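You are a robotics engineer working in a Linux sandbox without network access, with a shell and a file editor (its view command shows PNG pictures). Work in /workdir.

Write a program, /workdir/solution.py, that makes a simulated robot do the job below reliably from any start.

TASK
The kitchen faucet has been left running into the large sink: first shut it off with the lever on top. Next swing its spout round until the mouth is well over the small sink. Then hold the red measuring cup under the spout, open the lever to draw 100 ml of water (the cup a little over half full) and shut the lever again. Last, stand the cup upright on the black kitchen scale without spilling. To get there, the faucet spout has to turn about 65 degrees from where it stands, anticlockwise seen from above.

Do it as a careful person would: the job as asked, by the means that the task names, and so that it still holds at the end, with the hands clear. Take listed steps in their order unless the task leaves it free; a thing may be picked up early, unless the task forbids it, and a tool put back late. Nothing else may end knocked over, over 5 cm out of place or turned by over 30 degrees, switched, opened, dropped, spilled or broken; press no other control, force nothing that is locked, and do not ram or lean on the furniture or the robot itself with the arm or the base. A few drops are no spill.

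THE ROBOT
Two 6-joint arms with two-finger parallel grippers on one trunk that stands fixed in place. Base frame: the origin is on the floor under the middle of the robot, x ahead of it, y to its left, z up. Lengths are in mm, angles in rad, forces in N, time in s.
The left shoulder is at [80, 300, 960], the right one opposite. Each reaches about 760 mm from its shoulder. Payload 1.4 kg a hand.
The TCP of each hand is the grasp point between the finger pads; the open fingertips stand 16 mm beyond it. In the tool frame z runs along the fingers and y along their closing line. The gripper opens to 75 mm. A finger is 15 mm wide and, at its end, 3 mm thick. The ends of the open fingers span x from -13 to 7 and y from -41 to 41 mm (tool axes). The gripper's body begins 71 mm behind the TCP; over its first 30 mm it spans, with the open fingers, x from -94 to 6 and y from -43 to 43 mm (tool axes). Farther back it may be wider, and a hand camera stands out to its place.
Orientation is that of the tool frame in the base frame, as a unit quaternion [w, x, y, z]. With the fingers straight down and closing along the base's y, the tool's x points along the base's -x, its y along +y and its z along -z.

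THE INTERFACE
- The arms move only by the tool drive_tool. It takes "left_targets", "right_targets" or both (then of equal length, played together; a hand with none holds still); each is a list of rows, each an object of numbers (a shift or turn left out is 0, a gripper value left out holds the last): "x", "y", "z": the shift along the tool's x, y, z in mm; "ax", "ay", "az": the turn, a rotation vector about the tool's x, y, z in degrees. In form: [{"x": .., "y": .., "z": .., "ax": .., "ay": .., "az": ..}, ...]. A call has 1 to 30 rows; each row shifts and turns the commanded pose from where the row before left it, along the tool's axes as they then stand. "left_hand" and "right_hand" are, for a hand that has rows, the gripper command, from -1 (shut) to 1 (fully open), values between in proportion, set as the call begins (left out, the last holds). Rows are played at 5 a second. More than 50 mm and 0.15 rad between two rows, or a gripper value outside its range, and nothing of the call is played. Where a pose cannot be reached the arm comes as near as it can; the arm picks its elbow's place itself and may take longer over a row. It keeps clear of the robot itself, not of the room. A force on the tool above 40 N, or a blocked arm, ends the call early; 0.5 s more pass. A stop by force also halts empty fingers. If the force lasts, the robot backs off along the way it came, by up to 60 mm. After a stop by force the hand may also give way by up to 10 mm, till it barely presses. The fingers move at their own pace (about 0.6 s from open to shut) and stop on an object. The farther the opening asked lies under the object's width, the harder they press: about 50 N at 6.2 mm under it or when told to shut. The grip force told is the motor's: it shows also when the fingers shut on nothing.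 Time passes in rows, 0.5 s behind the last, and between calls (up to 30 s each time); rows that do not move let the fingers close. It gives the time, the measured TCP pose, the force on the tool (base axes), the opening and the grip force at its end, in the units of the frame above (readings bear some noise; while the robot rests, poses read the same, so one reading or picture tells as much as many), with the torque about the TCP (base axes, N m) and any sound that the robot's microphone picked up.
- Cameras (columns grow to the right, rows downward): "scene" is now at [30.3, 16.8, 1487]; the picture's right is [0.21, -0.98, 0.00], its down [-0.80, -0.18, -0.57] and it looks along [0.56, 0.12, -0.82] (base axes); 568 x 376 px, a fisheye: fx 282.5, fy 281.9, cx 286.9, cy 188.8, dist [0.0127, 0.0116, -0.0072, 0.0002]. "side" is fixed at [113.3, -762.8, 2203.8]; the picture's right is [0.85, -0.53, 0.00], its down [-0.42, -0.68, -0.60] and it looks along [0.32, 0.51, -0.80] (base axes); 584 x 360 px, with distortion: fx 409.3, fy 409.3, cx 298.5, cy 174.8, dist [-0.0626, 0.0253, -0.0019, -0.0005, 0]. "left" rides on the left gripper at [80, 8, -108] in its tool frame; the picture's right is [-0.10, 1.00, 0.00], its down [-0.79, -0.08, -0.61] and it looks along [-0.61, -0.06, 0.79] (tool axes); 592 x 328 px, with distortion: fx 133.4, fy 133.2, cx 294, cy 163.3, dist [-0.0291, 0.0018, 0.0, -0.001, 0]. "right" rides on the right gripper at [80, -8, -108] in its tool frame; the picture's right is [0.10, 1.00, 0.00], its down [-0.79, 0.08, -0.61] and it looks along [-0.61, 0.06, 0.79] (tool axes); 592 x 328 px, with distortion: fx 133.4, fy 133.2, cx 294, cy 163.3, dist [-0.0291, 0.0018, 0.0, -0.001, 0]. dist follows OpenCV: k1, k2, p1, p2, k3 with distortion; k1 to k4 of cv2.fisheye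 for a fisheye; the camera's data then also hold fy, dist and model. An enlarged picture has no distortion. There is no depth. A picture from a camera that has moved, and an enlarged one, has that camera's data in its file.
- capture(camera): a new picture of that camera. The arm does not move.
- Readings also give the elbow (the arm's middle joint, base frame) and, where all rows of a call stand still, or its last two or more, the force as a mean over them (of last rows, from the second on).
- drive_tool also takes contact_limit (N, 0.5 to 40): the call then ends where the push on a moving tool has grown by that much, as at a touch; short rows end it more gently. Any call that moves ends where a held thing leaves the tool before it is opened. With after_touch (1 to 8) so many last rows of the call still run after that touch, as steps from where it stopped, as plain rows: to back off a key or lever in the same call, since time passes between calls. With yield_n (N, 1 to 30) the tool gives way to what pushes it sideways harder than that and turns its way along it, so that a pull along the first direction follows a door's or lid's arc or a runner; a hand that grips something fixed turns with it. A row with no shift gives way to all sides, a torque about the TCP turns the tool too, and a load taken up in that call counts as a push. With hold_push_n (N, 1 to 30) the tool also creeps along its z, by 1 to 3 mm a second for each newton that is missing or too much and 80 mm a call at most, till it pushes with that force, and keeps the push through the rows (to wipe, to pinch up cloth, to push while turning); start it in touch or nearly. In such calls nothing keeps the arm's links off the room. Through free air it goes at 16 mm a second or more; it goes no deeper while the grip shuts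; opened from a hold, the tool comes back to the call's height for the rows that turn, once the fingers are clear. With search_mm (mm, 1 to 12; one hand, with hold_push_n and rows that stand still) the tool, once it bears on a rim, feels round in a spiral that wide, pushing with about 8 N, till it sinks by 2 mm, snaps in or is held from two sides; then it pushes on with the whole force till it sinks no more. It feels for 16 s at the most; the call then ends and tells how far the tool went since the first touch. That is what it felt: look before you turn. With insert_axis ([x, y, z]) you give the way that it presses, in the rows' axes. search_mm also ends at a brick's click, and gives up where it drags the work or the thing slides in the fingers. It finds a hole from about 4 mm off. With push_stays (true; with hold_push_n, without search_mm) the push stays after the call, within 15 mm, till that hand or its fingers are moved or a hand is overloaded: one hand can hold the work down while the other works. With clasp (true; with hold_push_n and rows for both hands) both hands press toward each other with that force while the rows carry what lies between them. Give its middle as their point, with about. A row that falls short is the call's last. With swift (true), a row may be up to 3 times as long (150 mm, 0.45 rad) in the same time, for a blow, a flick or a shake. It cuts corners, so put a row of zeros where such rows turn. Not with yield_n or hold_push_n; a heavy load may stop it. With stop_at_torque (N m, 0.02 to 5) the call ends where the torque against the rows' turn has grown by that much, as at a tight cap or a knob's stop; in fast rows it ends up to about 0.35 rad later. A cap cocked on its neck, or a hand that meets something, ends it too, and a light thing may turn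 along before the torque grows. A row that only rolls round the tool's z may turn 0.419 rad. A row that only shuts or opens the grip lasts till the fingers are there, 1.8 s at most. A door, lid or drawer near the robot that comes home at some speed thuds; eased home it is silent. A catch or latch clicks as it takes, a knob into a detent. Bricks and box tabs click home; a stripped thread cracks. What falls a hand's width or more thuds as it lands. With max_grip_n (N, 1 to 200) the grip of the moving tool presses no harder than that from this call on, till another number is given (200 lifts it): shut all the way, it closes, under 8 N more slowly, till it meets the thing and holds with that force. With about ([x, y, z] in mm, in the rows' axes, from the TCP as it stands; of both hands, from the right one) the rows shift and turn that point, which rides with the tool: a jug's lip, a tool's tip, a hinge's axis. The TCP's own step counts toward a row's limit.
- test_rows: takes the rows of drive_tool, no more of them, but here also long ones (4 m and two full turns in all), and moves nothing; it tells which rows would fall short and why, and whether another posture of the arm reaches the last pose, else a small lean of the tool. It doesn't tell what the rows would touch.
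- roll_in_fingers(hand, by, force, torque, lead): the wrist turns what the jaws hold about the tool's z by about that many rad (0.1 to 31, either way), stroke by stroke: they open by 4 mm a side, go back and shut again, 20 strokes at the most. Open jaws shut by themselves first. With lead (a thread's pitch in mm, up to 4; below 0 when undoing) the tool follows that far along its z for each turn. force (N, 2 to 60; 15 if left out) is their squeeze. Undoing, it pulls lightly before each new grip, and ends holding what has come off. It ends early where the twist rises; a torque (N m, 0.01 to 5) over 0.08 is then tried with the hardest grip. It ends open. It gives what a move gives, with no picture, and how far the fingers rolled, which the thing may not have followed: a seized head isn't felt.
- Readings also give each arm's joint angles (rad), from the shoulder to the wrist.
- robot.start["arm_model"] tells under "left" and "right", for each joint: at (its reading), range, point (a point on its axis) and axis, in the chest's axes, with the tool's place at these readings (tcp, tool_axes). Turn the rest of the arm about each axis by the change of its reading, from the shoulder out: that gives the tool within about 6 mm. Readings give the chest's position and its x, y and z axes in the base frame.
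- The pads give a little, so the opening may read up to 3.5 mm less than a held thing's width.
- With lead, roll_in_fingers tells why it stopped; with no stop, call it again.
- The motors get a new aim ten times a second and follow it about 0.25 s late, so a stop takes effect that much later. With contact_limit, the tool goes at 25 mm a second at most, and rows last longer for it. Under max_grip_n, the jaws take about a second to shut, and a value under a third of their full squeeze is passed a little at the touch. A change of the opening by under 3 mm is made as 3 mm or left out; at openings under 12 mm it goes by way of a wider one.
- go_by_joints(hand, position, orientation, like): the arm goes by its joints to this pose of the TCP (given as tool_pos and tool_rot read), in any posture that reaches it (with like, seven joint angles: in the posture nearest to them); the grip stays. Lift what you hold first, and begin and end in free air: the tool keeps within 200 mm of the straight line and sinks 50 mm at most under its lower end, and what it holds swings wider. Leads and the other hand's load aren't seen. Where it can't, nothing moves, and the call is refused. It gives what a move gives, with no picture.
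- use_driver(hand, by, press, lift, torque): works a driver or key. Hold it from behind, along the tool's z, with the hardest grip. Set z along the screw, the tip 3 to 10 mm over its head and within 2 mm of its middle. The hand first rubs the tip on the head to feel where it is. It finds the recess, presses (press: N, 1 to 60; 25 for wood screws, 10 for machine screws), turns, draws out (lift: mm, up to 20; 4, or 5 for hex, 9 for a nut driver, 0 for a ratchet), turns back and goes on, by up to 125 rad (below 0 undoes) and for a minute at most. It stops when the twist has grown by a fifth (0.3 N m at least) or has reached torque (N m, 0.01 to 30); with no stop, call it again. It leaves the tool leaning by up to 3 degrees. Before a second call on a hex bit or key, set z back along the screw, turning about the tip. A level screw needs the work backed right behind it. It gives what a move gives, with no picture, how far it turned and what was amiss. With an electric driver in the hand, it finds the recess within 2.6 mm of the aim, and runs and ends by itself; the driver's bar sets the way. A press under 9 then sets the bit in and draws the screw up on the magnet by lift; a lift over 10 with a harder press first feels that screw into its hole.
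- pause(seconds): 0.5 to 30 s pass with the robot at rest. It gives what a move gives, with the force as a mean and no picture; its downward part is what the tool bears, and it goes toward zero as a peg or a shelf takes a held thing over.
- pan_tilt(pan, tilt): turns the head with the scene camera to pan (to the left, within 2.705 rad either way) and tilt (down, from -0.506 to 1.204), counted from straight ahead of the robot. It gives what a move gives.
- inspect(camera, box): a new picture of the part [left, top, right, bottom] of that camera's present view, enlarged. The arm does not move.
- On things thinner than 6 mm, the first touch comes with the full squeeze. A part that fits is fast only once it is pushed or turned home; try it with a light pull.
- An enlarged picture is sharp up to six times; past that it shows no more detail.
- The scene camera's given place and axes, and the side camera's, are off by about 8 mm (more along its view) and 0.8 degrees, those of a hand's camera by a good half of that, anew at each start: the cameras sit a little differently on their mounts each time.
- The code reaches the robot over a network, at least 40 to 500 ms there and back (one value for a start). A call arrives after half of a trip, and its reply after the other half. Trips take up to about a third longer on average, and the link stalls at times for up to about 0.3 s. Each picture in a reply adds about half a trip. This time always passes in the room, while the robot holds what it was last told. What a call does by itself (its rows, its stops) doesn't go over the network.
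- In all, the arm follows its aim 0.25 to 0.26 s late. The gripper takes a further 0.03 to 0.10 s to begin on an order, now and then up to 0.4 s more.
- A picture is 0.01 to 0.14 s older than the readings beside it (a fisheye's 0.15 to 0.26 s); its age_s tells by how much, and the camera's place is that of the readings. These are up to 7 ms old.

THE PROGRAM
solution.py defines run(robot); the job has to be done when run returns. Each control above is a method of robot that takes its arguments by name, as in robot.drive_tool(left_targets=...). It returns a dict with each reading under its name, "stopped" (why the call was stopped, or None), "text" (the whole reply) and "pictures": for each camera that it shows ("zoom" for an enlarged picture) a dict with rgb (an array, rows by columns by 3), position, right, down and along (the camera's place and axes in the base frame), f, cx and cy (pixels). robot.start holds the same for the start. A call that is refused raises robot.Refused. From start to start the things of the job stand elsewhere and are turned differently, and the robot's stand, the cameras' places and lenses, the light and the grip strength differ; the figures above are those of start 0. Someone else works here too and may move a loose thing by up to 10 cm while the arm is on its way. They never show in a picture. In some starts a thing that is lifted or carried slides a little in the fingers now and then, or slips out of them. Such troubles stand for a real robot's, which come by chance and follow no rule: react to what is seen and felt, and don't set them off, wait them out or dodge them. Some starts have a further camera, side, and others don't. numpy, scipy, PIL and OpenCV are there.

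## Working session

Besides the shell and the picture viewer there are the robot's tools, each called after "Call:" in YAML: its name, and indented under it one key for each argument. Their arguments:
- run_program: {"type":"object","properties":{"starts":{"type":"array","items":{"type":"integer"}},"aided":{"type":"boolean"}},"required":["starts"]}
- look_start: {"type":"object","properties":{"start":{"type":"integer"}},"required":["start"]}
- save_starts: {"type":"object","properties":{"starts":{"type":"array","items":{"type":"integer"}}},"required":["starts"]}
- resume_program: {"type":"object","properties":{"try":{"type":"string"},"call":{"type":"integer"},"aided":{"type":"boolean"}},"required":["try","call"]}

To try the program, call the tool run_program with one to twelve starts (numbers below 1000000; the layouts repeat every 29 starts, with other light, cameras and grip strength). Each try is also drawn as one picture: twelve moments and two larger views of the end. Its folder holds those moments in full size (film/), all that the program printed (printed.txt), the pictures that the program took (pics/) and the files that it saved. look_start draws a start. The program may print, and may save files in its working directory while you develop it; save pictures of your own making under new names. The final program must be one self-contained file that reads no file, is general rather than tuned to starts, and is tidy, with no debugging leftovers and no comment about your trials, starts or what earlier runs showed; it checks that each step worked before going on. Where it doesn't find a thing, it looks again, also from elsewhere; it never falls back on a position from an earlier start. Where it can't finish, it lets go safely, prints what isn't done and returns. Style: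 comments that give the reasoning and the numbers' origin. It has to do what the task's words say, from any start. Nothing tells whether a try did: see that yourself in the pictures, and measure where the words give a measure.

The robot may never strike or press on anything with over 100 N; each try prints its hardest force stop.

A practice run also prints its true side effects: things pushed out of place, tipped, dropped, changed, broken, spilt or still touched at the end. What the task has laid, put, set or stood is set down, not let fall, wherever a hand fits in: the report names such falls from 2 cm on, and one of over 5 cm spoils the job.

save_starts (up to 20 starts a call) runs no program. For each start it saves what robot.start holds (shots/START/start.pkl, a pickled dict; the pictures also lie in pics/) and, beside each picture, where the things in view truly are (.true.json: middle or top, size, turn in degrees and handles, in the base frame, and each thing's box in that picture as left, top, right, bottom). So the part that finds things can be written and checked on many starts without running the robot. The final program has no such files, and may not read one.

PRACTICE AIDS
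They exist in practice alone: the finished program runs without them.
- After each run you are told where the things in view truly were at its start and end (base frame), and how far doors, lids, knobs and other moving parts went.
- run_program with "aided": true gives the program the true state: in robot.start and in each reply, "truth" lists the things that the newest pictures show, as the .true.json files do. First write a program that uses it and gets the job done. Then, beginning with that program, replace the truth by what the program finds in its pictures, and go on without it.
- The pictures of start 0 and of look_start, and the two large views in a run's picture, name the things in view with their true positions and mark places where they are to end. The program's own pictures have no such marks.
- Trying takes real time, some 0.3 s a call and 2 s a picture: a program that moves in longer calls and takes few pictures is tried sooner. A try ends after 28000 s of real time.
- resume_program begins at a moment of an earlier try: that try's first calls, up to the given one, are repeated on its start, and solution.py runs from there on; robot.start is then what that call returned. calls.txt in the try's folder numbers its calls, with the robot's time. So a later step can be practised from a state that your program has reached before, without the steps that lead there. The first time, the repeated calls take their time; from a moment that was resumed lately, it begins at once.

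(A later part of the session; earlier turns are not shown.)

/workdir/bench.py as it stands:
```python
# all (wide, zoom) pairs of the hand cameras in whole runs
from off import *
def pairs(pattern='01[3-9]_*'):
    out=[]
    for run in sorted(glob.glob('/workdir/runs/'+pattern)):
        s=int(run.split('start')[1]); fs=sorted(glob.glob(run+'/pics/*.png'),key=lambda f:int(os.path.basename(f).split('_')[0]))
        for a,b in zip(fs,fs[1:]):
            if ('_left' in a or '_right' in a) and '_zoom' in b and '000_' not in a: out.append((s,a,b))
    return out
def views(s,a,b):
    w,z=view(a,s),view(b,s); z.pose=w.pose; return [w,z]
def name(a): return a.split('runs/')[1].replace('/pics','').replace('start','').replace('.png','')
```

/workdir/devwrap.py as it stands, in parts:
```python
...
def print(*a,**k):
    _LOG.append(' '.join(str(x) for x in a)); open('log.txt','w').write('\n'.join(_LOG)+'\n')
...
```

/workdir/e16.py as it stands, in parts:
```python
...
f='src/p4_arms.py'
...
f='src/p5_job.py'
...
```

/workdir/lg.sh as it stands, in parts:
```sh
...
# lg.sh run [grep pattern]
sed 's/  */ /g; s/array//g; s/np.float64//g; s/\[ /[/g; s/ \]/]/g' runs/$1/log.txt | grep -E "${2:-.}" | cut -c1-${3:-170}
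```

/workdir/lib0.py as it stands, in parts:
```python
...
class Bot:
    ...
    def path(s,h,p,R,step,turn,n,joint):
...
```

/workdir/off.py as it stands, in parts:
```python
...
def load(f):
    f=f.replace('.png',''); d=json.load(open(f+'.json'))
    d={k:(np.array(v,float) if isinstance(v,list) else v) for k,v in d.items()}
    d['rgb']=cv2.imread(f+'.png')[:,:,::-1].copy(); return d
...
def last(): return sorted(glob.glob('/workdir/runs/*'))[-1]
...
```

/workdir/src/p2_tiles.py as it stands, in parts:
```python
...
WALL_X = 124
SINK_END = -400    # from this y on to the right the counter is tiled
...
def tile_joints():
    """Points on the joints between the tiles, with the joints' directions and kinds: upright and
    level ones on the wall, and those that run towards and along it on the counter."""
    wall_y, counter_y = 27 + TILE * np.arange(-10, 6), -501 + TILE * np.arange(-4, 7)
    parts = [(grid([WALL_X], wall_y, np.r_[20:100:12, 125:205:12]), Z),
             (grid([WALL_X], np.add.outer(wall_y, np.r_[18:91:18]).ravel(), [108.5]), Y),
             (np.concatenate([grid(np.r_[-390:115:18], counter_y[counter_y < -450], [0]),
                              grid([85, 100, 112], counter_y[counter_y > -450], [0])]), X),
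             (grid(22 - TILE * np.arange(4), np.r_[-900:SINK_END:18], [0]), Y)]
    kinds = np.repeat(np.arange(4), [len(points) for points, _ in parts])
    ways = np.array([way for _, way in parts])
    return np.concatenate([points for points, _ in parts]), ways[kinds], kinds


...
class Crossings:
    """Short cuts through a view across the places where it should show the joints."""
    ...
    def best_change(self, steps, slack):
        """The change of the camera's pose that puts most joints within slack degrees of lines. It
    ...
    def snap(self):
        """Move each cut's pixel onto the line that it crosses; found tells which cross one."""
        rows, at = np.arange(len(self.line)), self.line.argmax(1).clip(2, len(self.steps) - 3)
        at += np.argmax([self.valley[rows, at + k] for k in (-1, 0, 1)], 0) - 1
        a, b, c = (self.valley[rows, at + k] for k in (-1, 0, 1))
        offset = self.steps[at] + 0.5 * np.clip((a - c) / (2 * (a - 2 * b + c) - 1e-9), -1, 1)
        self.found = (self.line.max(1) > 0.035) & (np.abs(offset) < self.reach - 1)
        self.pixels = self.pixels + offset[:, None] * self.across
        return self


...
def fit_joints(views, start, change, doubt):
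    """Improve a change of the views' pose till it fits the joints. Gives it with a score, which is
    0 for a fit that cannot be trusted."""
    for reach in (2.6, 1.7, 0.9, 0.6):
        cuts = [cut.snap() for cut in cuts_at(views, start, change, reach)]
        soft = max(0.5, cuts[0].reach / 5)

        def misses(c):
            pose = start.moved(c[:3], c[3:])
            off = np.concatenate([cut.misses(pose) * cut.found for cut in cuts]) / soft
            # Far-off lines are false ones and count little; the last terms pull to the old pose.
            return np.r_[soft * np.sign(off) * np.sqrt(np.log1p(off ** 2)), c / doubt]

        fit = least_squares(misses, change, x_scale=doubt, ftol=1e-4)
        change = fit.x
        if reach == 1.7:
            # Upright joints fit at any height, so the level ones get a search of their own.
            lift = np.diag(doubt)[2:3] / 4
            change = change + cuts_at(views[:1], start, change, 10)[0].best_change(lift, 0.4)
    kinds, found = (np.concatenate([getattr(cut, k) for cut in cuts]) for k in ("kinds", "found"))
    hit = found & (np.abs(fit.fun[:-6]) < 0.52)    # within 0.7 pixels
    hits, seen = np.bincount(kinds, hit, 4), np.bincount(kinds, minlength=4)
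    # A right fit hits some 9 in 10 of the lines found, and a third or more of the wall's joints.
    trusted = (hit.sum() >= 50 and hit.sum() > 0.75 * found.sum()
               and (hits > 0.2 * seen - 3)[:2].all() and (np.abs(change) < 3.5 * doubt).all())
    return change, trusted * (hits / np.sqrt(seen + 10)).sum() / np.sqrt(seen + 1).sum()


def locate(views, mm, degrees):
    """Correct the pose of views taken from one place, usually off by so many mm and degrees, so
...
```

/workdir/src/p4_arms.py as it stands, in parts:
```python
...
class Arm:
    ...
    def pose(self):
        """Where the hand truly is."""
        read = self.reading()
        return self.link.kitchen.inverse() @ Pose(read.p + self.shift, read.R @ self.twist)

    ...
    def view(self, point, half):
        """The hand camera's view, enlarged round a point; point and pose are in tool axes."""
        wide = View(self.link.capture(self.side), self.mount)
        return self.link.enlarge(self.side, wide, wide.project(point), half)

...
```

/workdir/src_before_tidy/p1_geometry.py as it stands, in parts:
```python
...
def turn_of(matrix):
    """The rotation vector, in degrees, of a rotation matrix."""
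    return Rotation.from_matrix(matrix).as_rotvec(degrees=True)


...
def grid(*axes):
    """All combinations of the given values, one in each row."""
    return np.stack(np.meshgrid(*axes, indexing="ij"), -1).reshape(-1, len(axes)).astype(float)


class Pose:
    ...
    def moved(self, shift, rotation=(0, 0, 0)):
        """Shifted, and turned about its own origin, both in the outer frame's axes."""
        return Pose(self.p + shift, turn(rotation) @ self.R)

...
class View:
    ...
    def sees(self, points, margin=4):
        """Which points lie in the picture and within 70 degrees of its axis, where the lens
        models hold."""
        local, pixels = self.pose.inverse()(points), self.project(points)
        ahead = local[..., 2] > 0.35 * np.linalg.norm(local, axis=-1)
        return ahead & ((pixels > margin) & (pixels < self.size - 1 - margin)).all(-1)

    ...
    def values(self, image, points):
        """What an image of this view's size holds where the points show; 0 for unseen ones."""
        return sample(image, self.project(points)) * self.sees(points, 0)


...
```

View /workdir/v/a.png

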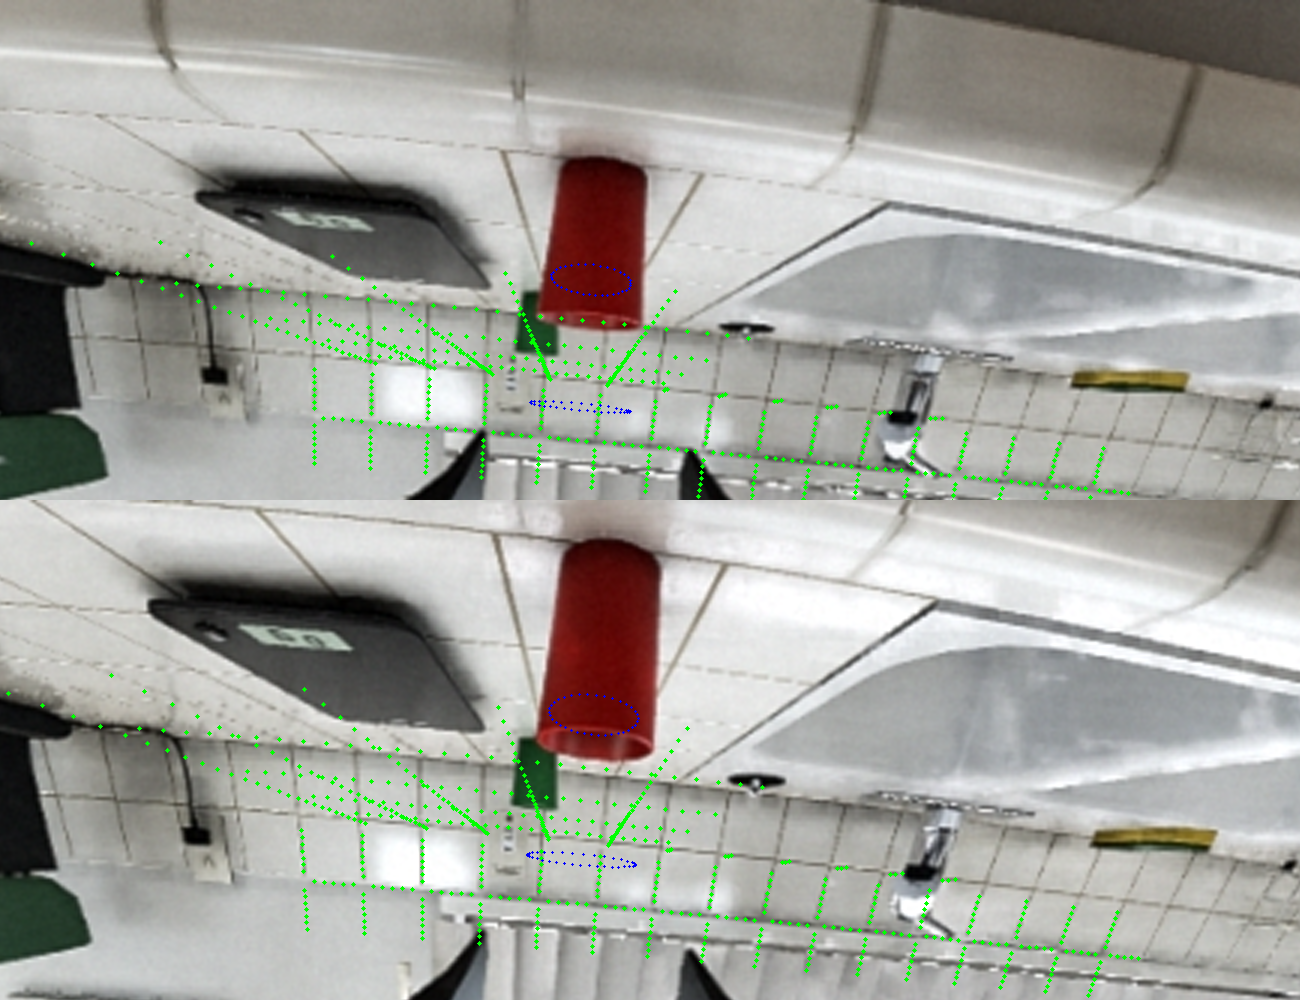

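```bash
cd /workdir && ls *.py | tr '\n' ' '; ls runs | wc -l; grep -l locate *.py | tr '\n' ' '; du -sh runs
```

```text
bench.py dev.py devwrap.py devwrap_old.py disp.py disp2.py e1.py e10.py e11.py e12.py e13.py e14.py e15.py e16.py e2.py e3.py e4.py e5.py e6.py e7.py e8.py e9.py ed.py final_v1.py lib0.py lib1.py mont.py off.py solution.py summ.py t1.py t10.py t11.py t12.py t13.py t14.py t15.py t2.py t202.py t3.py t4.py t5.py t6.py t7.py t8.py t9.py tidy1.py tidy2.py tiles.py x1.py x2.py x3.py x4.py x5.py x6.py 100
devwrap_old.py final_v1.py solution.py t1.py t10.py t11.py t12.py t14.py t15.py t3.py t4.py t5.py t8.py tidy1.py # notes (dev)
3.8G	runs
```

```bash
cd /workdir && cat t14.py; echo ------; cat t15.py; echo ----; cat ed.py
```

```text
from bench import *
import multiprocessing as mp
cv2.setNumThreads(1)
def job(arg):
    run,seed=arg; rng=np.random.default_rng(seed); out=[]; st={}; e=rng.normal(0,7,3)*[1,1,.3]
    for s,a,b in pairs(run):
        d=json.load(open(b.replace('.png','.json')))
        if d['cy']<310 or int(os.path.basename(a)[:3])>int(sys.argv[1]): continue
        side='L' if 'left' in a else 'R'
        vs=views(s,a,b); p0=vs[0].pose
        sh,tw=st.get(side,(e,np.eye(3)))
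        for n,doubt in enumerate(((3.5,1.8) if side in st else (12,2.8),(12,2.8))):
            for v in vs: v.pose=Pose(p0.p+sh,p0.R@tw)
            ok=locate(vs,*doubt); d=vs[0].pose
            if ok: break
        jump=np.abs(d.p-p0.p-sh).max() if side in st else 0
        if ok: st[side]=(d.p-p0.p,p0.R.T@d.R)
        out.append((name(a),ok,n,round(jump),p0.p.round(),(d.p-p0.p).round(),turn_of(p0.R.T@d.R).round(1),locate.last[3].astype(int),locate.last[4].astype(int),round(locate.last[1],2)))
    return out
if __name__=='__main__':
    with mp.Pool() as pool: R=pool.map(job,[(r,k) for k,r in enumerate(sys.argv[2:])],1)
    print(sum(map(len,R)),'sights; jumps',np.bincount([o[3] for r in R for o in r]))
    for r in R:
        for o in r:
            if not o[1] or o[2] or o[3]>5: print(*o)
------
from bench import *
rng=np.random.default_rng(1)
for run in ['022_start%d'%k for k in (10,11,12,13,24,17)]+['019_start14','019_start16','018_start6','018_start8','018_start9']:
    s=int(run.split('start')[1]); c=np.array(truth(s)['kitchen scale']['centre'])-Kof(s).p; S=Pose([*c[:2],0]); o=[]; seen=[]
    for s,a,b in pairs(run):
        if 'right' not in a or json.load(open(b.replace('.png','.json')))['cy']<310: continue
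        vs=views(s,a,b); p=vs[0].pose.p
        if abs(p[1]-c[1])>80 or int(os.path.basename(a)[:3])<150 or p[2]<58 or any(np.linalg.norm(p-q)<25 for q in seen): continue
        seen.append(p)
        if not locate(vs,12,2.8): continue
        r=find_scale(vs[0],S); e=[None if r is None else int(np.linalg.norm(r(PAN)-S(PAN)))]; sc=find_scale.last
        for k in range(3):
            r=find_scale(vs[0],S.moved(heading(rng.uniform(0,360))*rng.uniform(40,100),rng.uniform(-15,15)*Z)); e.append(None if r is None else int(np.linalg.norm(r(PAN)-S(PAN))))
        o.append('z%d %.2f %s'%(p[2],sc,e))
    print(run,*o,sep=' | ')
----
def sub(f,a,b):
    f='/workdir/'+f; s=open(f).read(); assert s.count(a)==1,(f,a[:60],s.count(a)); open(f,'w').write(s.replace(a,b))
def between(f,a,b,new):
    """replace from the start of a up to the start of b"""
    f='/workdir/'+f; s=open(f).read(); assert s.count(a)==1,(f,a,s.count(a)); i=s.index(a); j=s.index(b,i+1) if b else len(s)
    open(f,'w').write(s[:i]+new+s[j:])
```

```bash
cd /workdir && cat bench.py; ls runs | tr '\n' ' '
```

```text
# all (wide, zoom) pairs of the hand cameras in whole runs
from off import *
def pairs(pattern='01[3-9]_*'):
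    out=[]
    for run in sorted(glob.glob('/workdir/runs/'+pattern)):
        s=int(run.split('start')[1]); fs=sorted(glob.glob(run+'/pics/*.png'),key=lambda f:int(os.path.basename(f).split('_')[0]))
        for a,b in zip(fs,fs[1:]):
            if ('_left' in a or '_right' in a) and '_zoom' in b and '000_' not in a: out.append((s,a,b))
    return out
def views(s,a,b):
    w,z=view(a,s),view(b,s); z.pose=w.pose; return [w,z]
def name(a): return a.split('runs/')[1].replace('/pics','').replace('start','').replace('.png','')
003_start0 004_start1 005_start1 006_start2 006_start24 006_start53 006_start7 007_start0 008_start0 009_start0 010_start0 011_start15 011_start18 011_start27 011_start3 012_start4 012_start7 013_start3 014_start0 014_start15 014_start24 015_start0 015_start15 015_start24 016_start0 016_start20 016_start24 016_start5 017_start20 017_start24 017_start5 018_start6 018_start8 018_start9 019_start10 019_start11 019_start12 019_start13 019_start14 019_start16 020_start12 021_start12 022_start10 022_start11 022_start12 022_start13 022_start17 022_start24 023_start29 023_start30 023_start31 023_start36 023_start44 023_start48 023_start50 023_start51 024_start61 025_start62 025_start63 025_start64 025_start66 025_start67 025_start68 025_start70 025_start72 025_start74 025_start76 025_start78 025_start81 026_start107 026_start111 026_start64 026_start83 026_start84 026_start85 026_start86 026_start93 027_start107 028_start20 028_start24 029_start20 030_start136 030_start20 031_start136 032_start136 033_start136 033_start165 034_start200 034_start201 034_start202 034_start203 034_start204 034_start205 034_start206 034_start207 034_start208 034_start209 034_start210 034_start211 035_start202 
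```

```bash
cd /workdir && cat > t202.py <<'E'
from bench import *
for s,a,b in pairs('034_start202')[:16]:
    if 'right' not in a or '009' in a: continue
    vs=views(s,a,b); start=vs[0].pose; doubt=np.repeat([12,2.8],3).astype(float)
    turned=Crossings(vs[0],4*2.8).best_change(np.diag(doubt)[3:]/4,.15*2.8)
    print(name(a),start.p,'turned',turned)
    for first in [turned,np.zeros(6)]+[np.r_[0,0,0,0,k,0] for k in (-6,-3,3,6)]:
        c,sc=fit_joints(vs,start,first,doubt); print('   ',first[3:],c,round(sc,3))
E
python3 t202.py
```

```text
034_202/081_right [-643.9 -557.7  113.7] turned [0.  0.  0.  0.  5.6 0. ]
    [0.  5.6 0. ] [-13.   -0.6 -18.1  -0.5   3.8   0. ] 0.371
    [0. 0. 0.] [-12.2  -1.    4.6  -0.6  -2.8  -0. ] 0.584
    [ 0 -6  0] [-12.7   0.5   0.2   0.3  -4.8  -0.1] 0.0
    [ 0 -3  0] [-12.1  -1.    4.9  -0.6  -2.7  -0. ] 0.583
    [0 3 0] [-12.8   0.5 -25.5  -0.7  -0.4  -0.1] 0.0
    [0 6 0] [-12.9  -0.7 -18.2  -0.5   3.8   0. ] 0.371
034_202/089_right [-628.7 -560.7  135.3] turned [ 0.   0.   0.  -0.7 -3.5  0. ]
    [-0.7 -3.5  0. ] [-12.8  -1.3   4.7  -0.7  -2.8  -0.1] 0.621
    [0. 0. 0.] [-13.1  -0.2 -28.    0.4  -4.1  -0.2] 0.0
    [ 0 -6  0] [-14.6   0.2  -1.9   0.6  -6.2  -0.2] 0.0
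    [ 0 -3  0] [-12.8  -1.3   4.7  -0.7  -2.8  -0.1] 0.621
    [0 3 0] [-12.8  -0.9 -44.9  -0.6   1.9  -0. ] 0.0
    [0 6 0] [-9.5 -1.3  1.  -0.6  5.4  0. ] 0.0
034_202/097_right [-632.6 -560.2  146.5] turned [ 0.   0.   0.  -0.7  4.9  0. ]
    [-0.7  4.9  0. ] [-5.3 -0.  19.2 -0.6  6.7 -0.1] 0.352
    [0. 0. 0.] [-14.5   1.6 -12.4   0.   -3.7  -0.3] 0.375
    [ 0 -6  0] [-14.6   0.4 -21.1  -0.7  -4.7  -0.2] 0.477
    [ 0 -3  0] [-13.   -1.5   4.4  -0.7  -2.8  -0.1] 0.639
    [0 3 0] [-12.2  -0.5 -19.3  -0.7  -0.9  -0.1] 0.0
    [0 6 0] [-5.1 -0.1 18.9 -0.6  6.7 -0.1] 0.355
```

```bash
cd /workdir && cat > t16.py <<'E'
# data set of sight pairs with reference poses (best of many starts)
from bench import *
import multiprocessing as mp
cv2.setNumThreads(1)
def job(run):
    out=[]; seen=[]; last={}
    for s,a,b in pairs(run):
        d=json.load(open(b.replace('.png','.json')))
        vs=views(s,a,b); p0=vs[0].pose; side='L' if 'left' in a else 'R'
        if d['cy']<310 and not(side=='L' and p0.p[1]>90 and int(os.path.basename(a)[:3])>11): continue
        if any(np.linalg.norm(p0.p-q)<45 for q in seen): continue
        seen.append(p0.p)
        doubt=np.repeat([12,2.8],3).astype(float)
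        turned=Crossings(vs[0],4*2.8).best_change(np.diag(doubt)[3:]/4,.15*2.8)
        firsts=[turned]+[turned*[1,1,1,1,0,1]+np.r_[0,0,0,0,k,0] for k in (-4.5,-3,-1.5,0,1.5,3,4.5)]
        if side in last: firsts.append(np.r_[last[side][0],turn_of(p0.R@last[side][1]@p0.R.T)])
        fits=[fit_joints(vs,p0,f,doubt) for f in firsts]
        c,sc=max(fits,key=lambda f:f[1])
        if sc:
            t=p0.moved(c[:3],c[3:]); last[side]=(c[:3],p0.R.T@t.R)
        out.append(dict(s=s,a=a,b=b,side=side,c=c,score=sc))
    return out
if __name__=='__main__':
    runs=[os.path.basename(r) for p in ('023','025','026','034') for r in sorted(glob.glob('runs/'+p+'*'))]
    with mp.Pool(2) as pool: R=pool.map(job,runs,1)
    pickle.dump(sum(R,[]),open('sights.pkl','wb')); print(sum(map(len,R)))
E
time python3 t16.py
```

```text
499
real	3m57.276s
user	7m23.630s
sys	0m5.646s
```

```bash
cd /workdir && cat > t17.py <<'E'
from bench import *
D=pickle.load(open('sights.pkl','rb'))
print('no fit',[(name(d['a']),view(d['a'],d['s']).pose.p.round()) for d in D if not d['score']])
C=np.array([d['c'] for d in D if d['score']]); print('pct',np.percentile(C,[0,1,5,50,95,99,100],axis=0))
print('angle',np.percentile(np.linalg.norm(C[:,3:],axis=1),[5,50,90,99,100]))
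import collections
G=collections.defaultdict(list)
for d in D:
    if d['score']: G[d['s'],d['side'],d['a'].split('/pics')[0]].append(d)
for k,ds in G.items():
    m=np.median([d['c'] for d in ds],0)
    for d in ds:
        e=np.abs(d['c']-m)
        if e[:3].max()>13 or e[3:].max()>3.5: print(name(d['a']),view(d['a'],d['s']).pose.p,d['c'],'median',m,round(d['score'],2))
# wall profile
zs=np.r_[-30:260:2.0]; ys=np.r_[-1100:600:10]; acc=np.zeros((len(ys),len(zs))); n=acc.copy(); img=acc.copy()
for d in D:
    if d['score']<0.55: continue
    v=views(d['s'],d['a'],d['b'])[1]; v.pose=v.pose.moved(d['c'][:3],d['c'][3:])
    P=grid([WALL_X],ys,zs); ok=v.sees(P).reshape(acc.shape)
    w=max(1.6,3*v.f[0]/(WALL_X-v.pose.p[0]))*(WALL_X-v.pose.p[0])/v.f[0]
    g=lambda dz:v.values(v.log,P+dz*Z).reshape(acc.shape)
    line=np.minimum(g(w),g(-w))-g(0)
    ok&=v.sees(P+w*Z).reshape(acc.shape)&v.sees(P-w*Z).reshape(acc.shape)
    acc+=ok*np.clip(line,0,.12); n+=ok; img+=ok*g(0)
A=(acc/np.maximum(n,1)/.08*255).clip(0,255); I=np.exp(img/np.maximum(n,1)).clip(0,255)
o=np.vstack([A.T[::-1,::-1],I.T[::-1,::-1]]).astype(np.uint8)
cv2.imwrite('v/a.png',cv2.resize(o,None,fx=8,fy=2,interpolation=cv2.INTER_NEAREST))
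for y0 in range(-1100,600,200):
    m=(ys>=y0)&(ys<y0+200); pr=acc[m].sum(0)/np.maximum(n[m].sum(0),1)
    print(y0,[(zs[k],round(pr[k],3)) for k in range(1,len(zs)-1) if pr[k]>0.02 and pr[k]>=pr[k-1] and pr[k]>pr[k+1]])
E
python3 t17.py | sed 's/np.float64//g'
```

```text
no fit []
pct [[-13.6 -15.6 -18.2  -7.5  -4.6  -3.4]
 [-12.2 -11.3 -14.5  -6.9  -4.1  -2.1]
 [ -9.9  -8.4 -11.2  -4.5  -3.1  -1.4]
 [ -1.1   0.6  -1.2  -0.2  -0.    0.2]
 [  7.6   8.5   9.6   2.8   3.6   2. ]
 [ 10.7  11.   14.8   4.4   4.5   2.7]
 [ 16.   13.   17.7   6.1   5.6   3.1]]
angle [1.2 2.6 4.7 7.8 8.6]
-1100 [((2.0), (0.1)), ((108.0), (0.116)), ((214.0), (0.024)), ((224.0), (0.032))]
-900 [((2.0), (0.087)), ((108.0), (0.096)), ((224.0), (0.03))]
-700 [((2.0), (0.069)), ((108.0), (0.067)), ((220.0), (0.051))]
-500 [((2.0), (0.075)), ((108.0), (0.095)), ((220.0), (0.078))]
-300 [((2.0), (0.074)), ((108.0), (0.114)), ((220.0), (0.068))]
-100 [((2.0), (0.076)), ((108.0), (0.087)), ((220.0), (0.074))]
100 [((2.0), (0.062)), ((108.0), (0.088)), ((220.0), (0.08))]
300 [((2.0), (0.069)), ((108.0), (0.115)), ((220.0), (0.09))]
500 [((0.0), (0.033)), ((8.0), (0.025)), ((24.0), (0.037)), ((108.0), (0.117)), ((220.0), (0.061))]
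```

View /workdir/v/a.png

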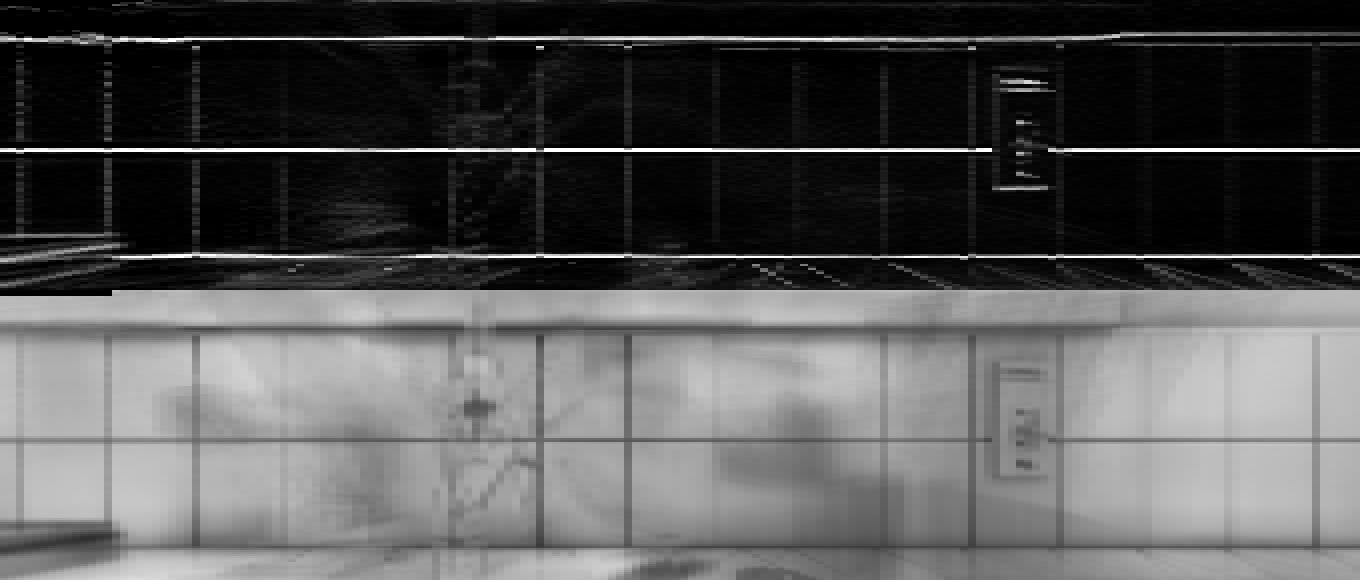

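```bash
cd /workdir && cp src/p2_tiles.py p2_v0.py && cat > t18.py <<'E'
# python3 t18.py p2file mode [step]: success of locate from disturbed poses
from bench import *
import multiprocessing as mp
cv2.setNumThreads(1)
exec(open(sys.argv[1]).read())
D=pickle.load(open('sights.pkl','rb'))
mode=sys.argv[2]; step=int(sys.argv[3]) if len(sys.argv)>3 else 1; seed=int(sys.argv[4]) if len(sys.argv)>4 else 0
def job(k):
    d=D[k]; rng=np.random.default_rng(k+1000*seed); vs=views(d['s'],d['a'],d['b']); ref=vs[0].pose.moved(d['c'][:3],d['c'][3:])
    e=rng.normal(0,1,6)*([7,7,8,2.6,2.6,1.6] if mode=='first' else [3.5,3.5,4,1.2,1.4,1])
    t=time.process_time()
    for doubt in ([(12,2.8)] if mode=='first' else [(5,2),(12,2.8)]):
        for v in vs: v.pose=ref.moved(e[:3],e[3:])
        ok=locate(vs,*doubt)
        if ok: break
    return k,ok,vs[0].pose.p-ref.p,turn_of(vs[0].pose.R@ref.R.T),e,ref.p,time.process_time()-t
if __name__=='__main__':
    with mp.Pool(2) as pool: R=pool.map(job,range(0,len(D),step),4)
    ok=np.array([r[1] for r in R]); mm=np.array([np.abs(r[2]).max() for r in R])
    print(sys.argv[1:],len(R),'rejected',(~ok).sum(),'off>4',(ok&(mm>4)).sum(),'>8',(ok&(mm>8)).sum(),'>15',(ok&(mm>15)).sum(),'t %.2f'%np.mean([r[6] for r in R]),'med',np.median([r[2] for r in R if r[1]],0))
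    if os.environ.get('V'):
        for k,o,p,a,e,at,_ in R:
            if not o or np.abs(p).max()>6: print(name(D[k]['a']),o,'at',at.round(),'off',p,a,'e',e)
E
time V=1 python3 t18.py p2_v0.py first | head -70;  python3 t18.py p2_v0.py track
```

```text
['p2_v0.py', 'first'] 499 rejected 16 off>4 17 >8 12 >15 4 t 0.28 med [-0.  0. -0.]
023_29/060_left False at [-261.  170.  177.] off [ 14.3 -17.9   3.3] [-1.5 -1.2 -0.3] e [ 14.3 -17.9   3.3  -1.5  -1.2  -0.3]
023_31/099_right False at [-448. -507.   32.] off [ 6.4  5.3 -0.2] [ 1.7 -1.7 -2.9] e [ 6.4  5.3 -0.2  1.7 -1.7 -2.9]
023_36/018_left False at [-273.    8.  213.] off [  6.3  -3.2 -10.5] [1.7 2.5 0.8] e [  6.3  -3.2 -10.5   1.7   2.5   0.8]
023_36/221_right False at [-352. -656.   67.] off [ -4.7   0.7 -15.2] [-5.  -3.7 -1.3] e [ -4.7   0.7 -15.2  -5.   -3.7  -1.3]
023_51/103_right True at [-498. -594.   33.] off [-1.1  1.3  8.5] [ 0.   0.8 -0.1] e [-1.4 -1.7 16.9  0.3 -1.3  2.2]
025_62/026_left False at [-137.    8.  120.] off [ 4.4 15.2  7.6] [-2.8 -1.5  1.4] e [ 4.4 15.2  7.6 -2.8 -1.5  1.4]
025_62/092_right True at [-513. -505.   31.] off [-0.3 -2.2 21.7] [-0.   1.9  0.1] e [20.5  0.4 16.1 -3.1  1.8  1.7]
025_63/230_right True at [-267. -621.   85.] off [-26.3  -8.1   2.1] [-0.2  0.4  2.5] e [-17.6 -19.   -1.6  -1.1  -2.2  -0.9]
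025_68/102_right True at [-578. -521.   37.] off [-0.5 -0.3  8.3] [-0.   0.7  0. ] e [ 8.3 -2.4  6.1  2.3 -1.7  0.1]
025_70/109_right True at [-438. -514.   45.] off [  1.    0.  -14.3] [ 0.  -1.4  0. ] e [ -4.3  -8.9 -10.7  -5.4  -0.4   1.4]
025_72/022_left False at [-192.    8.  121.] off [ 8.8 -9.2  1.9] [4.  4.6 0.3] e [ 8.8 -9.2  1.9  4.   4.6  0.3]
025_78/093_right False at [-245. -505.   34.] off [ 9.9  9.1 11.5] [ 3.6 -1.   1.6] e [ 9.9  9.1 11.5  3.6 -1.   1.6]
025_78/215_right True at [-364. -610.  142.] off [14.1  7.3  3.5] [-0.   0.6 -1.3] e [19.6  7.7 13.3  0.4 -4.3 -2.8]
026_83/096_right True at [-502. -525.   26.] off [-0.6 -0.7  9.9] [-0.   0.9  0. ] e [-1.9  9.8 10.2  1.2  3.1 -1.2]
026_84/089_right False at [-500. -557.   28.] off [-6.5 -4.1 -2.3] [-5.8  5.4 -2. ] e [-6.5 -4.1 -2.3 -5.8  5.4 -2. ]
026_85/059_left False at [-259.  159.  174.] off [-18.1   4.3 -15.8] [-0.2  3.3  0.6] e [-18.1   4.3 -15.8  -0.2   3.3   0.6]
026_85/099_right True at [-262. -470.   29.] off [  0.9   1.4 -11.6] [ 0.  -1.7 -0.1] e [ -4.7   3.  -11.7  -3.9  -1.1  -0.2]
034_202/018_left False at [-274.    4.  209.] off [ 6.4 -5.2  8.1] [3.  5.  0.4] e [ 6.4 -5.2  8.1  3.   5.   0.4]
034_203/060_left False at [-264.  162.  179.] off [-14.6  10.1   3. ] [-2.6 -0.5  2.1] e [-14.6  10.1   3.   -2.6  -0.5   2.1]
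034_204/019_left True at [-284.    6.  208.] off [ 12.  -15.5  -1.7] [0.6 0.2 2.3] e [ 4.2 -2.1  3.2  1.3  0.3  2. ]
034_204/066_left False at [-270.  164.  129.] off [ -6.1 -14.3  13.4] [ 0.4 -3.2 -0.6] e [ -6.1 -14.3  13.4   0.4  -3.2  -0.6]
034_205/103_right False at [-499. -514.   76.] off [ 4.5 -8.2  9.7] [ 0.8 -2.5  3.1] e [ 4.5 -8.2  9.7  0.8 -2.5  3.1]
034_205/112_right True at [-478. -512.   39.] off [ 0.   1.8 -7.9] [ 0.  -0.7 -0.1] e [-6.1 -8.4 -8.1  1.7 -0.8 -0.3]
034_206/030_left False at [-138.    0.  120.] off [  2.7 -18.2   4.7] [ 1.3 -5.3 -1.3] e [  2.7 -18.2   4.7   1.3  -5.3  -1.3]
034_206/098_right True at [-444. -502.   23.] off [-0.9 -0.2 10.6] [-0.  1.  0.] e [16.8  3.2 -5.1  2.8 -2.  -0.5]
034_207/022_left False at [-187.    3.  126.] off [-8.7  5.3  4.4] [ 3.5 -0.8 -3.3] e [-8.7  5.3  4.4  3.5 -0.8 -3.3]
034_207/100_right True at [-531. -501.   34.] off [-0.9 -0.1 12.6] [ 0.   1.1 -0. ] e [10.6 -7.4  9.6 -2.4  4.4 -1.9]
034_208/084_right False at [-518. -522.  119.] off [  6.3 -14.9  13.1] [-0.1 -6.8 -0.3] e [  6.3 -14.9  13.1  -0.1  -6.8  -0.3]
034_209/023_left True at [-187.    6.  116.] off [ 2.9 15.4  3. ] [0.2 0.6 7. ] e [ 2.6 16.2  8.2 -1.7  1.4  1.9]
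['p2_v0.py', 'track'] 499 rejected 0 off>4 9 >8 3 >15 0 t 0.27 med [ 0. -0.  0.]
real	1m16.209s
user	2m26.909s
sys	0m2.236s
```

```bash
cd /workdir && python3 - <<'E'
s=open('p2_v0.py').read()
def rep(s,a,b):
    assert s.count(a)==1,a
    return s.replace(a,b)
# v1: three level lines
v1=rep(s,"ravel(), [108.5]), Y)","ravel(), [1.5, 108.5, 220]), Y)")
open('p2_v1.py','w').write(v1)
# v2: + rows of upright joints checked separately
def split(s):
    s=rep(s,"    parts = [(grid([WALL_X], wall_y, np.r_[20:100:12, 125:205:12]), Z),\n","    parts = [(grid([WALL_X], wall_y, np.r_[20:100:12]), Z),\n             (grid([WALL_X], wall_y, np.r_[125:205:12]), Z),\n")
    s=rep(s,"np.repeat(np.arange(4), [len","np.repeat(np.arange(5), [len")
    s=rep(s,"np.bincount(kinds, hit, 4), np.bincount(kinds, minlength=4)","np.bincount(kinds, hit, 5), np.bincount(kinds, minlength=5)")
    return rep(s,"- 3)[:2].all()","- 3)[:3].all()")
open('p2_v2.py','w').write(split(v1))
open('p2_v3.py','w').write(split(rep(s,"ravel(), [108.5]), Y)","ravel(), [1.5, 108.5]), Y)")))
E
sed -i "s/^mode=sys.argv\[2\]/if os.environ.get('FAR'): D=[d for d in D if d['side']=='R' and view(d['a'],d['s']).pose.p[0]<-565 and view(d['a'],d['s']).pose.p[2]>90 and view(d['a'],d['s']).pose.p[1]<-420]*int(os.environ['FAR'])\nmode=sys.argv[2]/" t18.py
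for v in 0 1 2 3; do FAR=12 python3 t18.py p2_v$v.py first; done
```

```text
['p2_v0.py', 'first'] 180 rejected 3 off>4 1 >8 1 >15 1 t 0.42 med [-0.  0.  0.]
['p2_v1.py', 'first'] 180 rejected 0 off>4 0 >8 0 >15 0 t 0.51 med [-0.  -0.   0.6]
['p2_v2.py', 'first'] 180 rejected 0 off>4 0 >8 0 >15 0 t 0.46 med [-0.  -0.   0.6]
['p2_v3.py', 'first'] 180 rejected 6 off>4 1 >8 1 >15 1 t 0.42 med [-0.1  0.   0.5]
```

```bash
cd /workdir; for v in 1 2; do python3 t18.py p2_v$v.py first; done; V=1 python3 t18.py p2_v2.py track
```

```text
['p2_v1.py', 'first'] 499 rejected 12 off>4 23 >8 6 >15 1 t 0.32 med [0.  0.  0.6]
['p2_v2.py', 'first'] 499 rejected 12 off>4 22 >8 6 >15 1 t 0.33 med [0.  0.  0.6]
['p2_v2.py', 'track'] 499 rejected 2 off>4 10 >8 3 >15 0 t 0.32 med [0.  0.  0.5]
023_51/103_right True at [-498. -594.   33.] off [-1.3  1.8  8.7] [-0.   0.8 -0.1] e [-0.7 -0.9  8.5  0.1 -0.7  1.4]
025_62/092_right True at [-513. -505.   31.] off [-0.1 -1.1  8.8] [0.  0.8 0.1] e [10.2  0.2  8.1 -1.4  1.   1.1]
026_107/111_right False at [-221. -505.   12.] off [-2.3  1.2  2.2] [ 3.3 -0.6  0.7] e [-2.3  1.2  2.2  3.3 -0.6  0.7]
034_206/026_left False at [-184.   -2.  122.] off [0.7 1.8 3.9] [-0.6  0.1  0.2] e [ 0.7  1.8  3.9 -0.6  0.1  0.2]
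034_207/100_right True at [-531. -501.   34.] off [-0.6 -0.1  8.3] [0.  0.8 0. ] e [ 5.3 -3.7  4.8 -1.1  2.3 -1.2]
```

```bash
cd /workdir && python3 - <<'E'
s=open('p2_v2.py').read()
def rep(s,a,b):
    assert s.count(a)==1,a
    return s.replace(a,b)
def var(fit,search):
    t=rep(s,"ravel(), [1.5, 108.5, 220]), Y)","ravel(), %s), Y)"%fit)
    t=rep(t,"np.r_[-900:SINK_END:18], [0]), Y)]","np.r_[-900:SINK_END:18], [0]), Y),\n             (grid([WALL_X], np.add.outer(wall_y, np.r_[18:91:18]).ravel(), %s), Y)]"%search)
    t=rep(t,"np.repeat(np.arange(5), [len","np.repeat(np.arange(6), [len")
    t=rep(t,"np.bincount(kinds, hit, 5), np.bincount(kinds, minlength=5)","np.bincount(kinds, hit, 6), np.bincount(kinds, minlength=6)")
    return rep(t,"(np.abs(offset) < self.reach - 1)","(np.abs(offset) < self.reach - 1) & (self.kinds < 5)")
open('p2_v4.py','w').write(var('[108.5]','[1.5, 220]'))
open('p2_v5.py','w').write(var('[1.5, 108.5]','[220]'))
E
for v in 4 5; do python3 t18.py p2_v$v.py first;  V=1 python3 t18.py p2_v$v.py track; FAR=12 python3 t18.py p2_v$v.py first; done
```

```text
['p2_v4.py', 'first'] 499 rejected 6 off>4 17 >8 9 >15 1 t 0.33 med [-0. -0. -0.]
['p2_v4.py', 'track'] 499 rejected 0 off>4 6 >8 3 >15 0 t 0.30 med [ 0. -0.  0.]
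023_51/103_right True at [-498. -594.   33.] off [-1.1  1.4  8.5] [-0.   0.8 -0.1] e [-0.7 -0.9  8.5  0.1 -0.7  1.4]
025_62/092_right True at [-513. -505.   31.] off [-0.1 -1.1  8.5] [-0.   0.8  0.1] e [10.2  0.2  8.1 -1.4  1.   1.1]
026_84/089_right True at [-500. -557.   28.] off [-0.6 -0.8  7.9] [-0.   0.7  0. ] e [-3.3 -2.  -1.2 -2.7  2.9 -1.3]
034_207/100_right True at [-531. -501.   34.] off [-0.6 -0.1  8.3] [-0.   0.7  0. ] e [ 5.3 -3.7  4.8 -1.1  2.3 -1.2]
['p2_v4.py', 'first'] 180 rejected 0 off>4 0 >8 0 >15 0 t 0.46 med [-0.  0.  0.]
['p2_v5.py', 'first'] 499 rejected 9 off>4 16 >8 6 >15 0 t 0.33 med [-0.   0.   0.4]
['p2_v5.py', 'track'] 499 rejected 0 off>4 7 >8 3 >15 0 t 0.32 med [-0.   0.   0.4]
023_51/103_right True at [-498. -594.   33.] off [-1.2  1.5  8.7] [ 0.   0.8 -0.1] e [-0.7 -0.9  8.5  0.1 -0.7  1.4]
025_62/092_right True at [-513. -505.   31.] off [-0.2 -1.1  8.7] [0.  0.8 0.1] e [10.2  0.2  8.1 -1.4  1.   1.1]
026_83/096_right True at [-502. -525.   26.] off [-0.9  0.3  7.8] [ 0.   0.7 -0. ] e [-0.9  4.9  5.1  0.5  1.6 -0.8]
034_207/100_right True at [-531. -501.   34.] off [-0.7 -0.1  8.2] [0.  0.8 0. ] e [ 5.3 -3.7  4.8 -1.1  2.3 -1.2]
['p2_v5.py', 'first'] 180 rejected 0 off>4 0 >8 0 >15 0 t 0.48 med [-0.1  0.   0.5]
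```

```bash
cd /workdir && cat > t19.py <<'E'
# the first look of each hand in each run, with heavy errors
from bench import *
import multiprocessing as mp
cv2.setNumThreads(1)
exec(open(sys.argv[1]).read())
D=pickle.load(open('sights.pkl','rb')); F={}
for d in D: F.setdefault((d['a'].split('/pics')[0],d['side']),d)
D=[d for d in F.values() if d['side']==sys.argv[2]]
D=D*int(sys.argv[3])+[d for d in D if d['s']==202]*40
def job(k):
    d=D[k]; rng=np.random.default_rng(k); vs=views(d['s'],d['a'],d['b']); ref=vs[0].pose.moved(d['c'][:3],d['c'][3:])
    e=rng.normal(0,1,6)*[8,8,9,3.2,3.0,1.8]
    for v in vs: v.pose=ref.moved(e[:3],e[3:])
    ok=locate(vs,12,2.8)
    return k,ok,vs[0].pose.p-ref.p,turn_of(vs[0].pose.R@ref.R.T),e,ref.p
if __name__=='__main__':
    with mp.Pool(2) as pool: R=pool.map(job,range(len(D)),4)
    ok=np.array([r[1] for r in R]); mm=np.array([np.abs(r[2]).max() for r in R])
    print(sys.argv[1:],len(R),'rejected',(~ok).sum(),'off>4',(ok&(mm>4)).sum(),'>8',(ok&(mm>8)).sum(),'>15',(ok&(mm>15)).sum())
    if os.environ.get('V'):
        for k,o,p,a,e,at in R:
            if not o or np.abs(p).max()>6: print(name(D[k]['a']),o,'at',at.round(),*(('off',p,a) if o else ()),'e',e)
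E
python3 t19.py p2_v0.py R 7; V=1 python3 t19.py p2_v4.py R 7;  python3 t19.py p2_v0.py L 7; V=1 python3 t19.py p2_v4.py L 7
```

```text
['p2_v0.py', 'R', '7'] 320 rejected 6 off>4 2 >8 2 >15 2
['p2_v4.py', 'R', '7'] 320 rejected 4 off>4 0 >8 0 >15 0
023_31/091_right False at [-569. -518.  121.] e [ 1.5 -4.2 -3.7 -7.8  5.4  2.1]
034_201/081_right False at [-372. -487.  105.] e [ 5.7  2.7 24.  -3.2 -4.8  1.9]
025_72/084_right False at [-504. -500.  113.] e [ 2.6  2.9 -1.6 -4.1  8.1 -1.7]
025_81/077_right False at [-483. -513.  115.] e [-10.9  -5.1   7.9   9.9  -3.7  -0.7]
['p2_v0.py', 'L', '7'] 320 rejected 13 off>4 0 >8 0 >15 0
['p2_v4.py', 'L', '7'] 320 rejected 8 off>4 0 >8 0 >15 0
026_111/016_left False at [-331.  180.  225.] e [-4.5 -8.5  9.6 -3.6 -5.3  1.2]
034_201/012_left False at [-310.  190.  222.] e [ 5.7  2.7 24.  -3.2 -4.8  1.9]
026_107/015_left False at [-301.  186.  227.] e [ -9.4  14.4 -10.6   7.9  -5.    0.8]
025_64/012_left False at [-298.  166.  213.] e [-2.9 14.6 -6.9  9.   4.5  0.3]
025_81/012_left False at [-310.  179.  220.] e [-10.9  -5.1   7.9   9.9  -3.7  -0.7]
023_31/016_left False at [-335.  192.  226.] e [-10.2 -15.1   2.6  -3.   -6.2   0.3]
034_203/016_left False at [-327.  179.  222.] e [ -3.2 -10.9  14.3  -9.1   0.3  -1.4]
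034_202/012_left False at [-317.  179.  231.] e [-12.3   8.6  -5.7  -5.3  -7.2   0.1]
```

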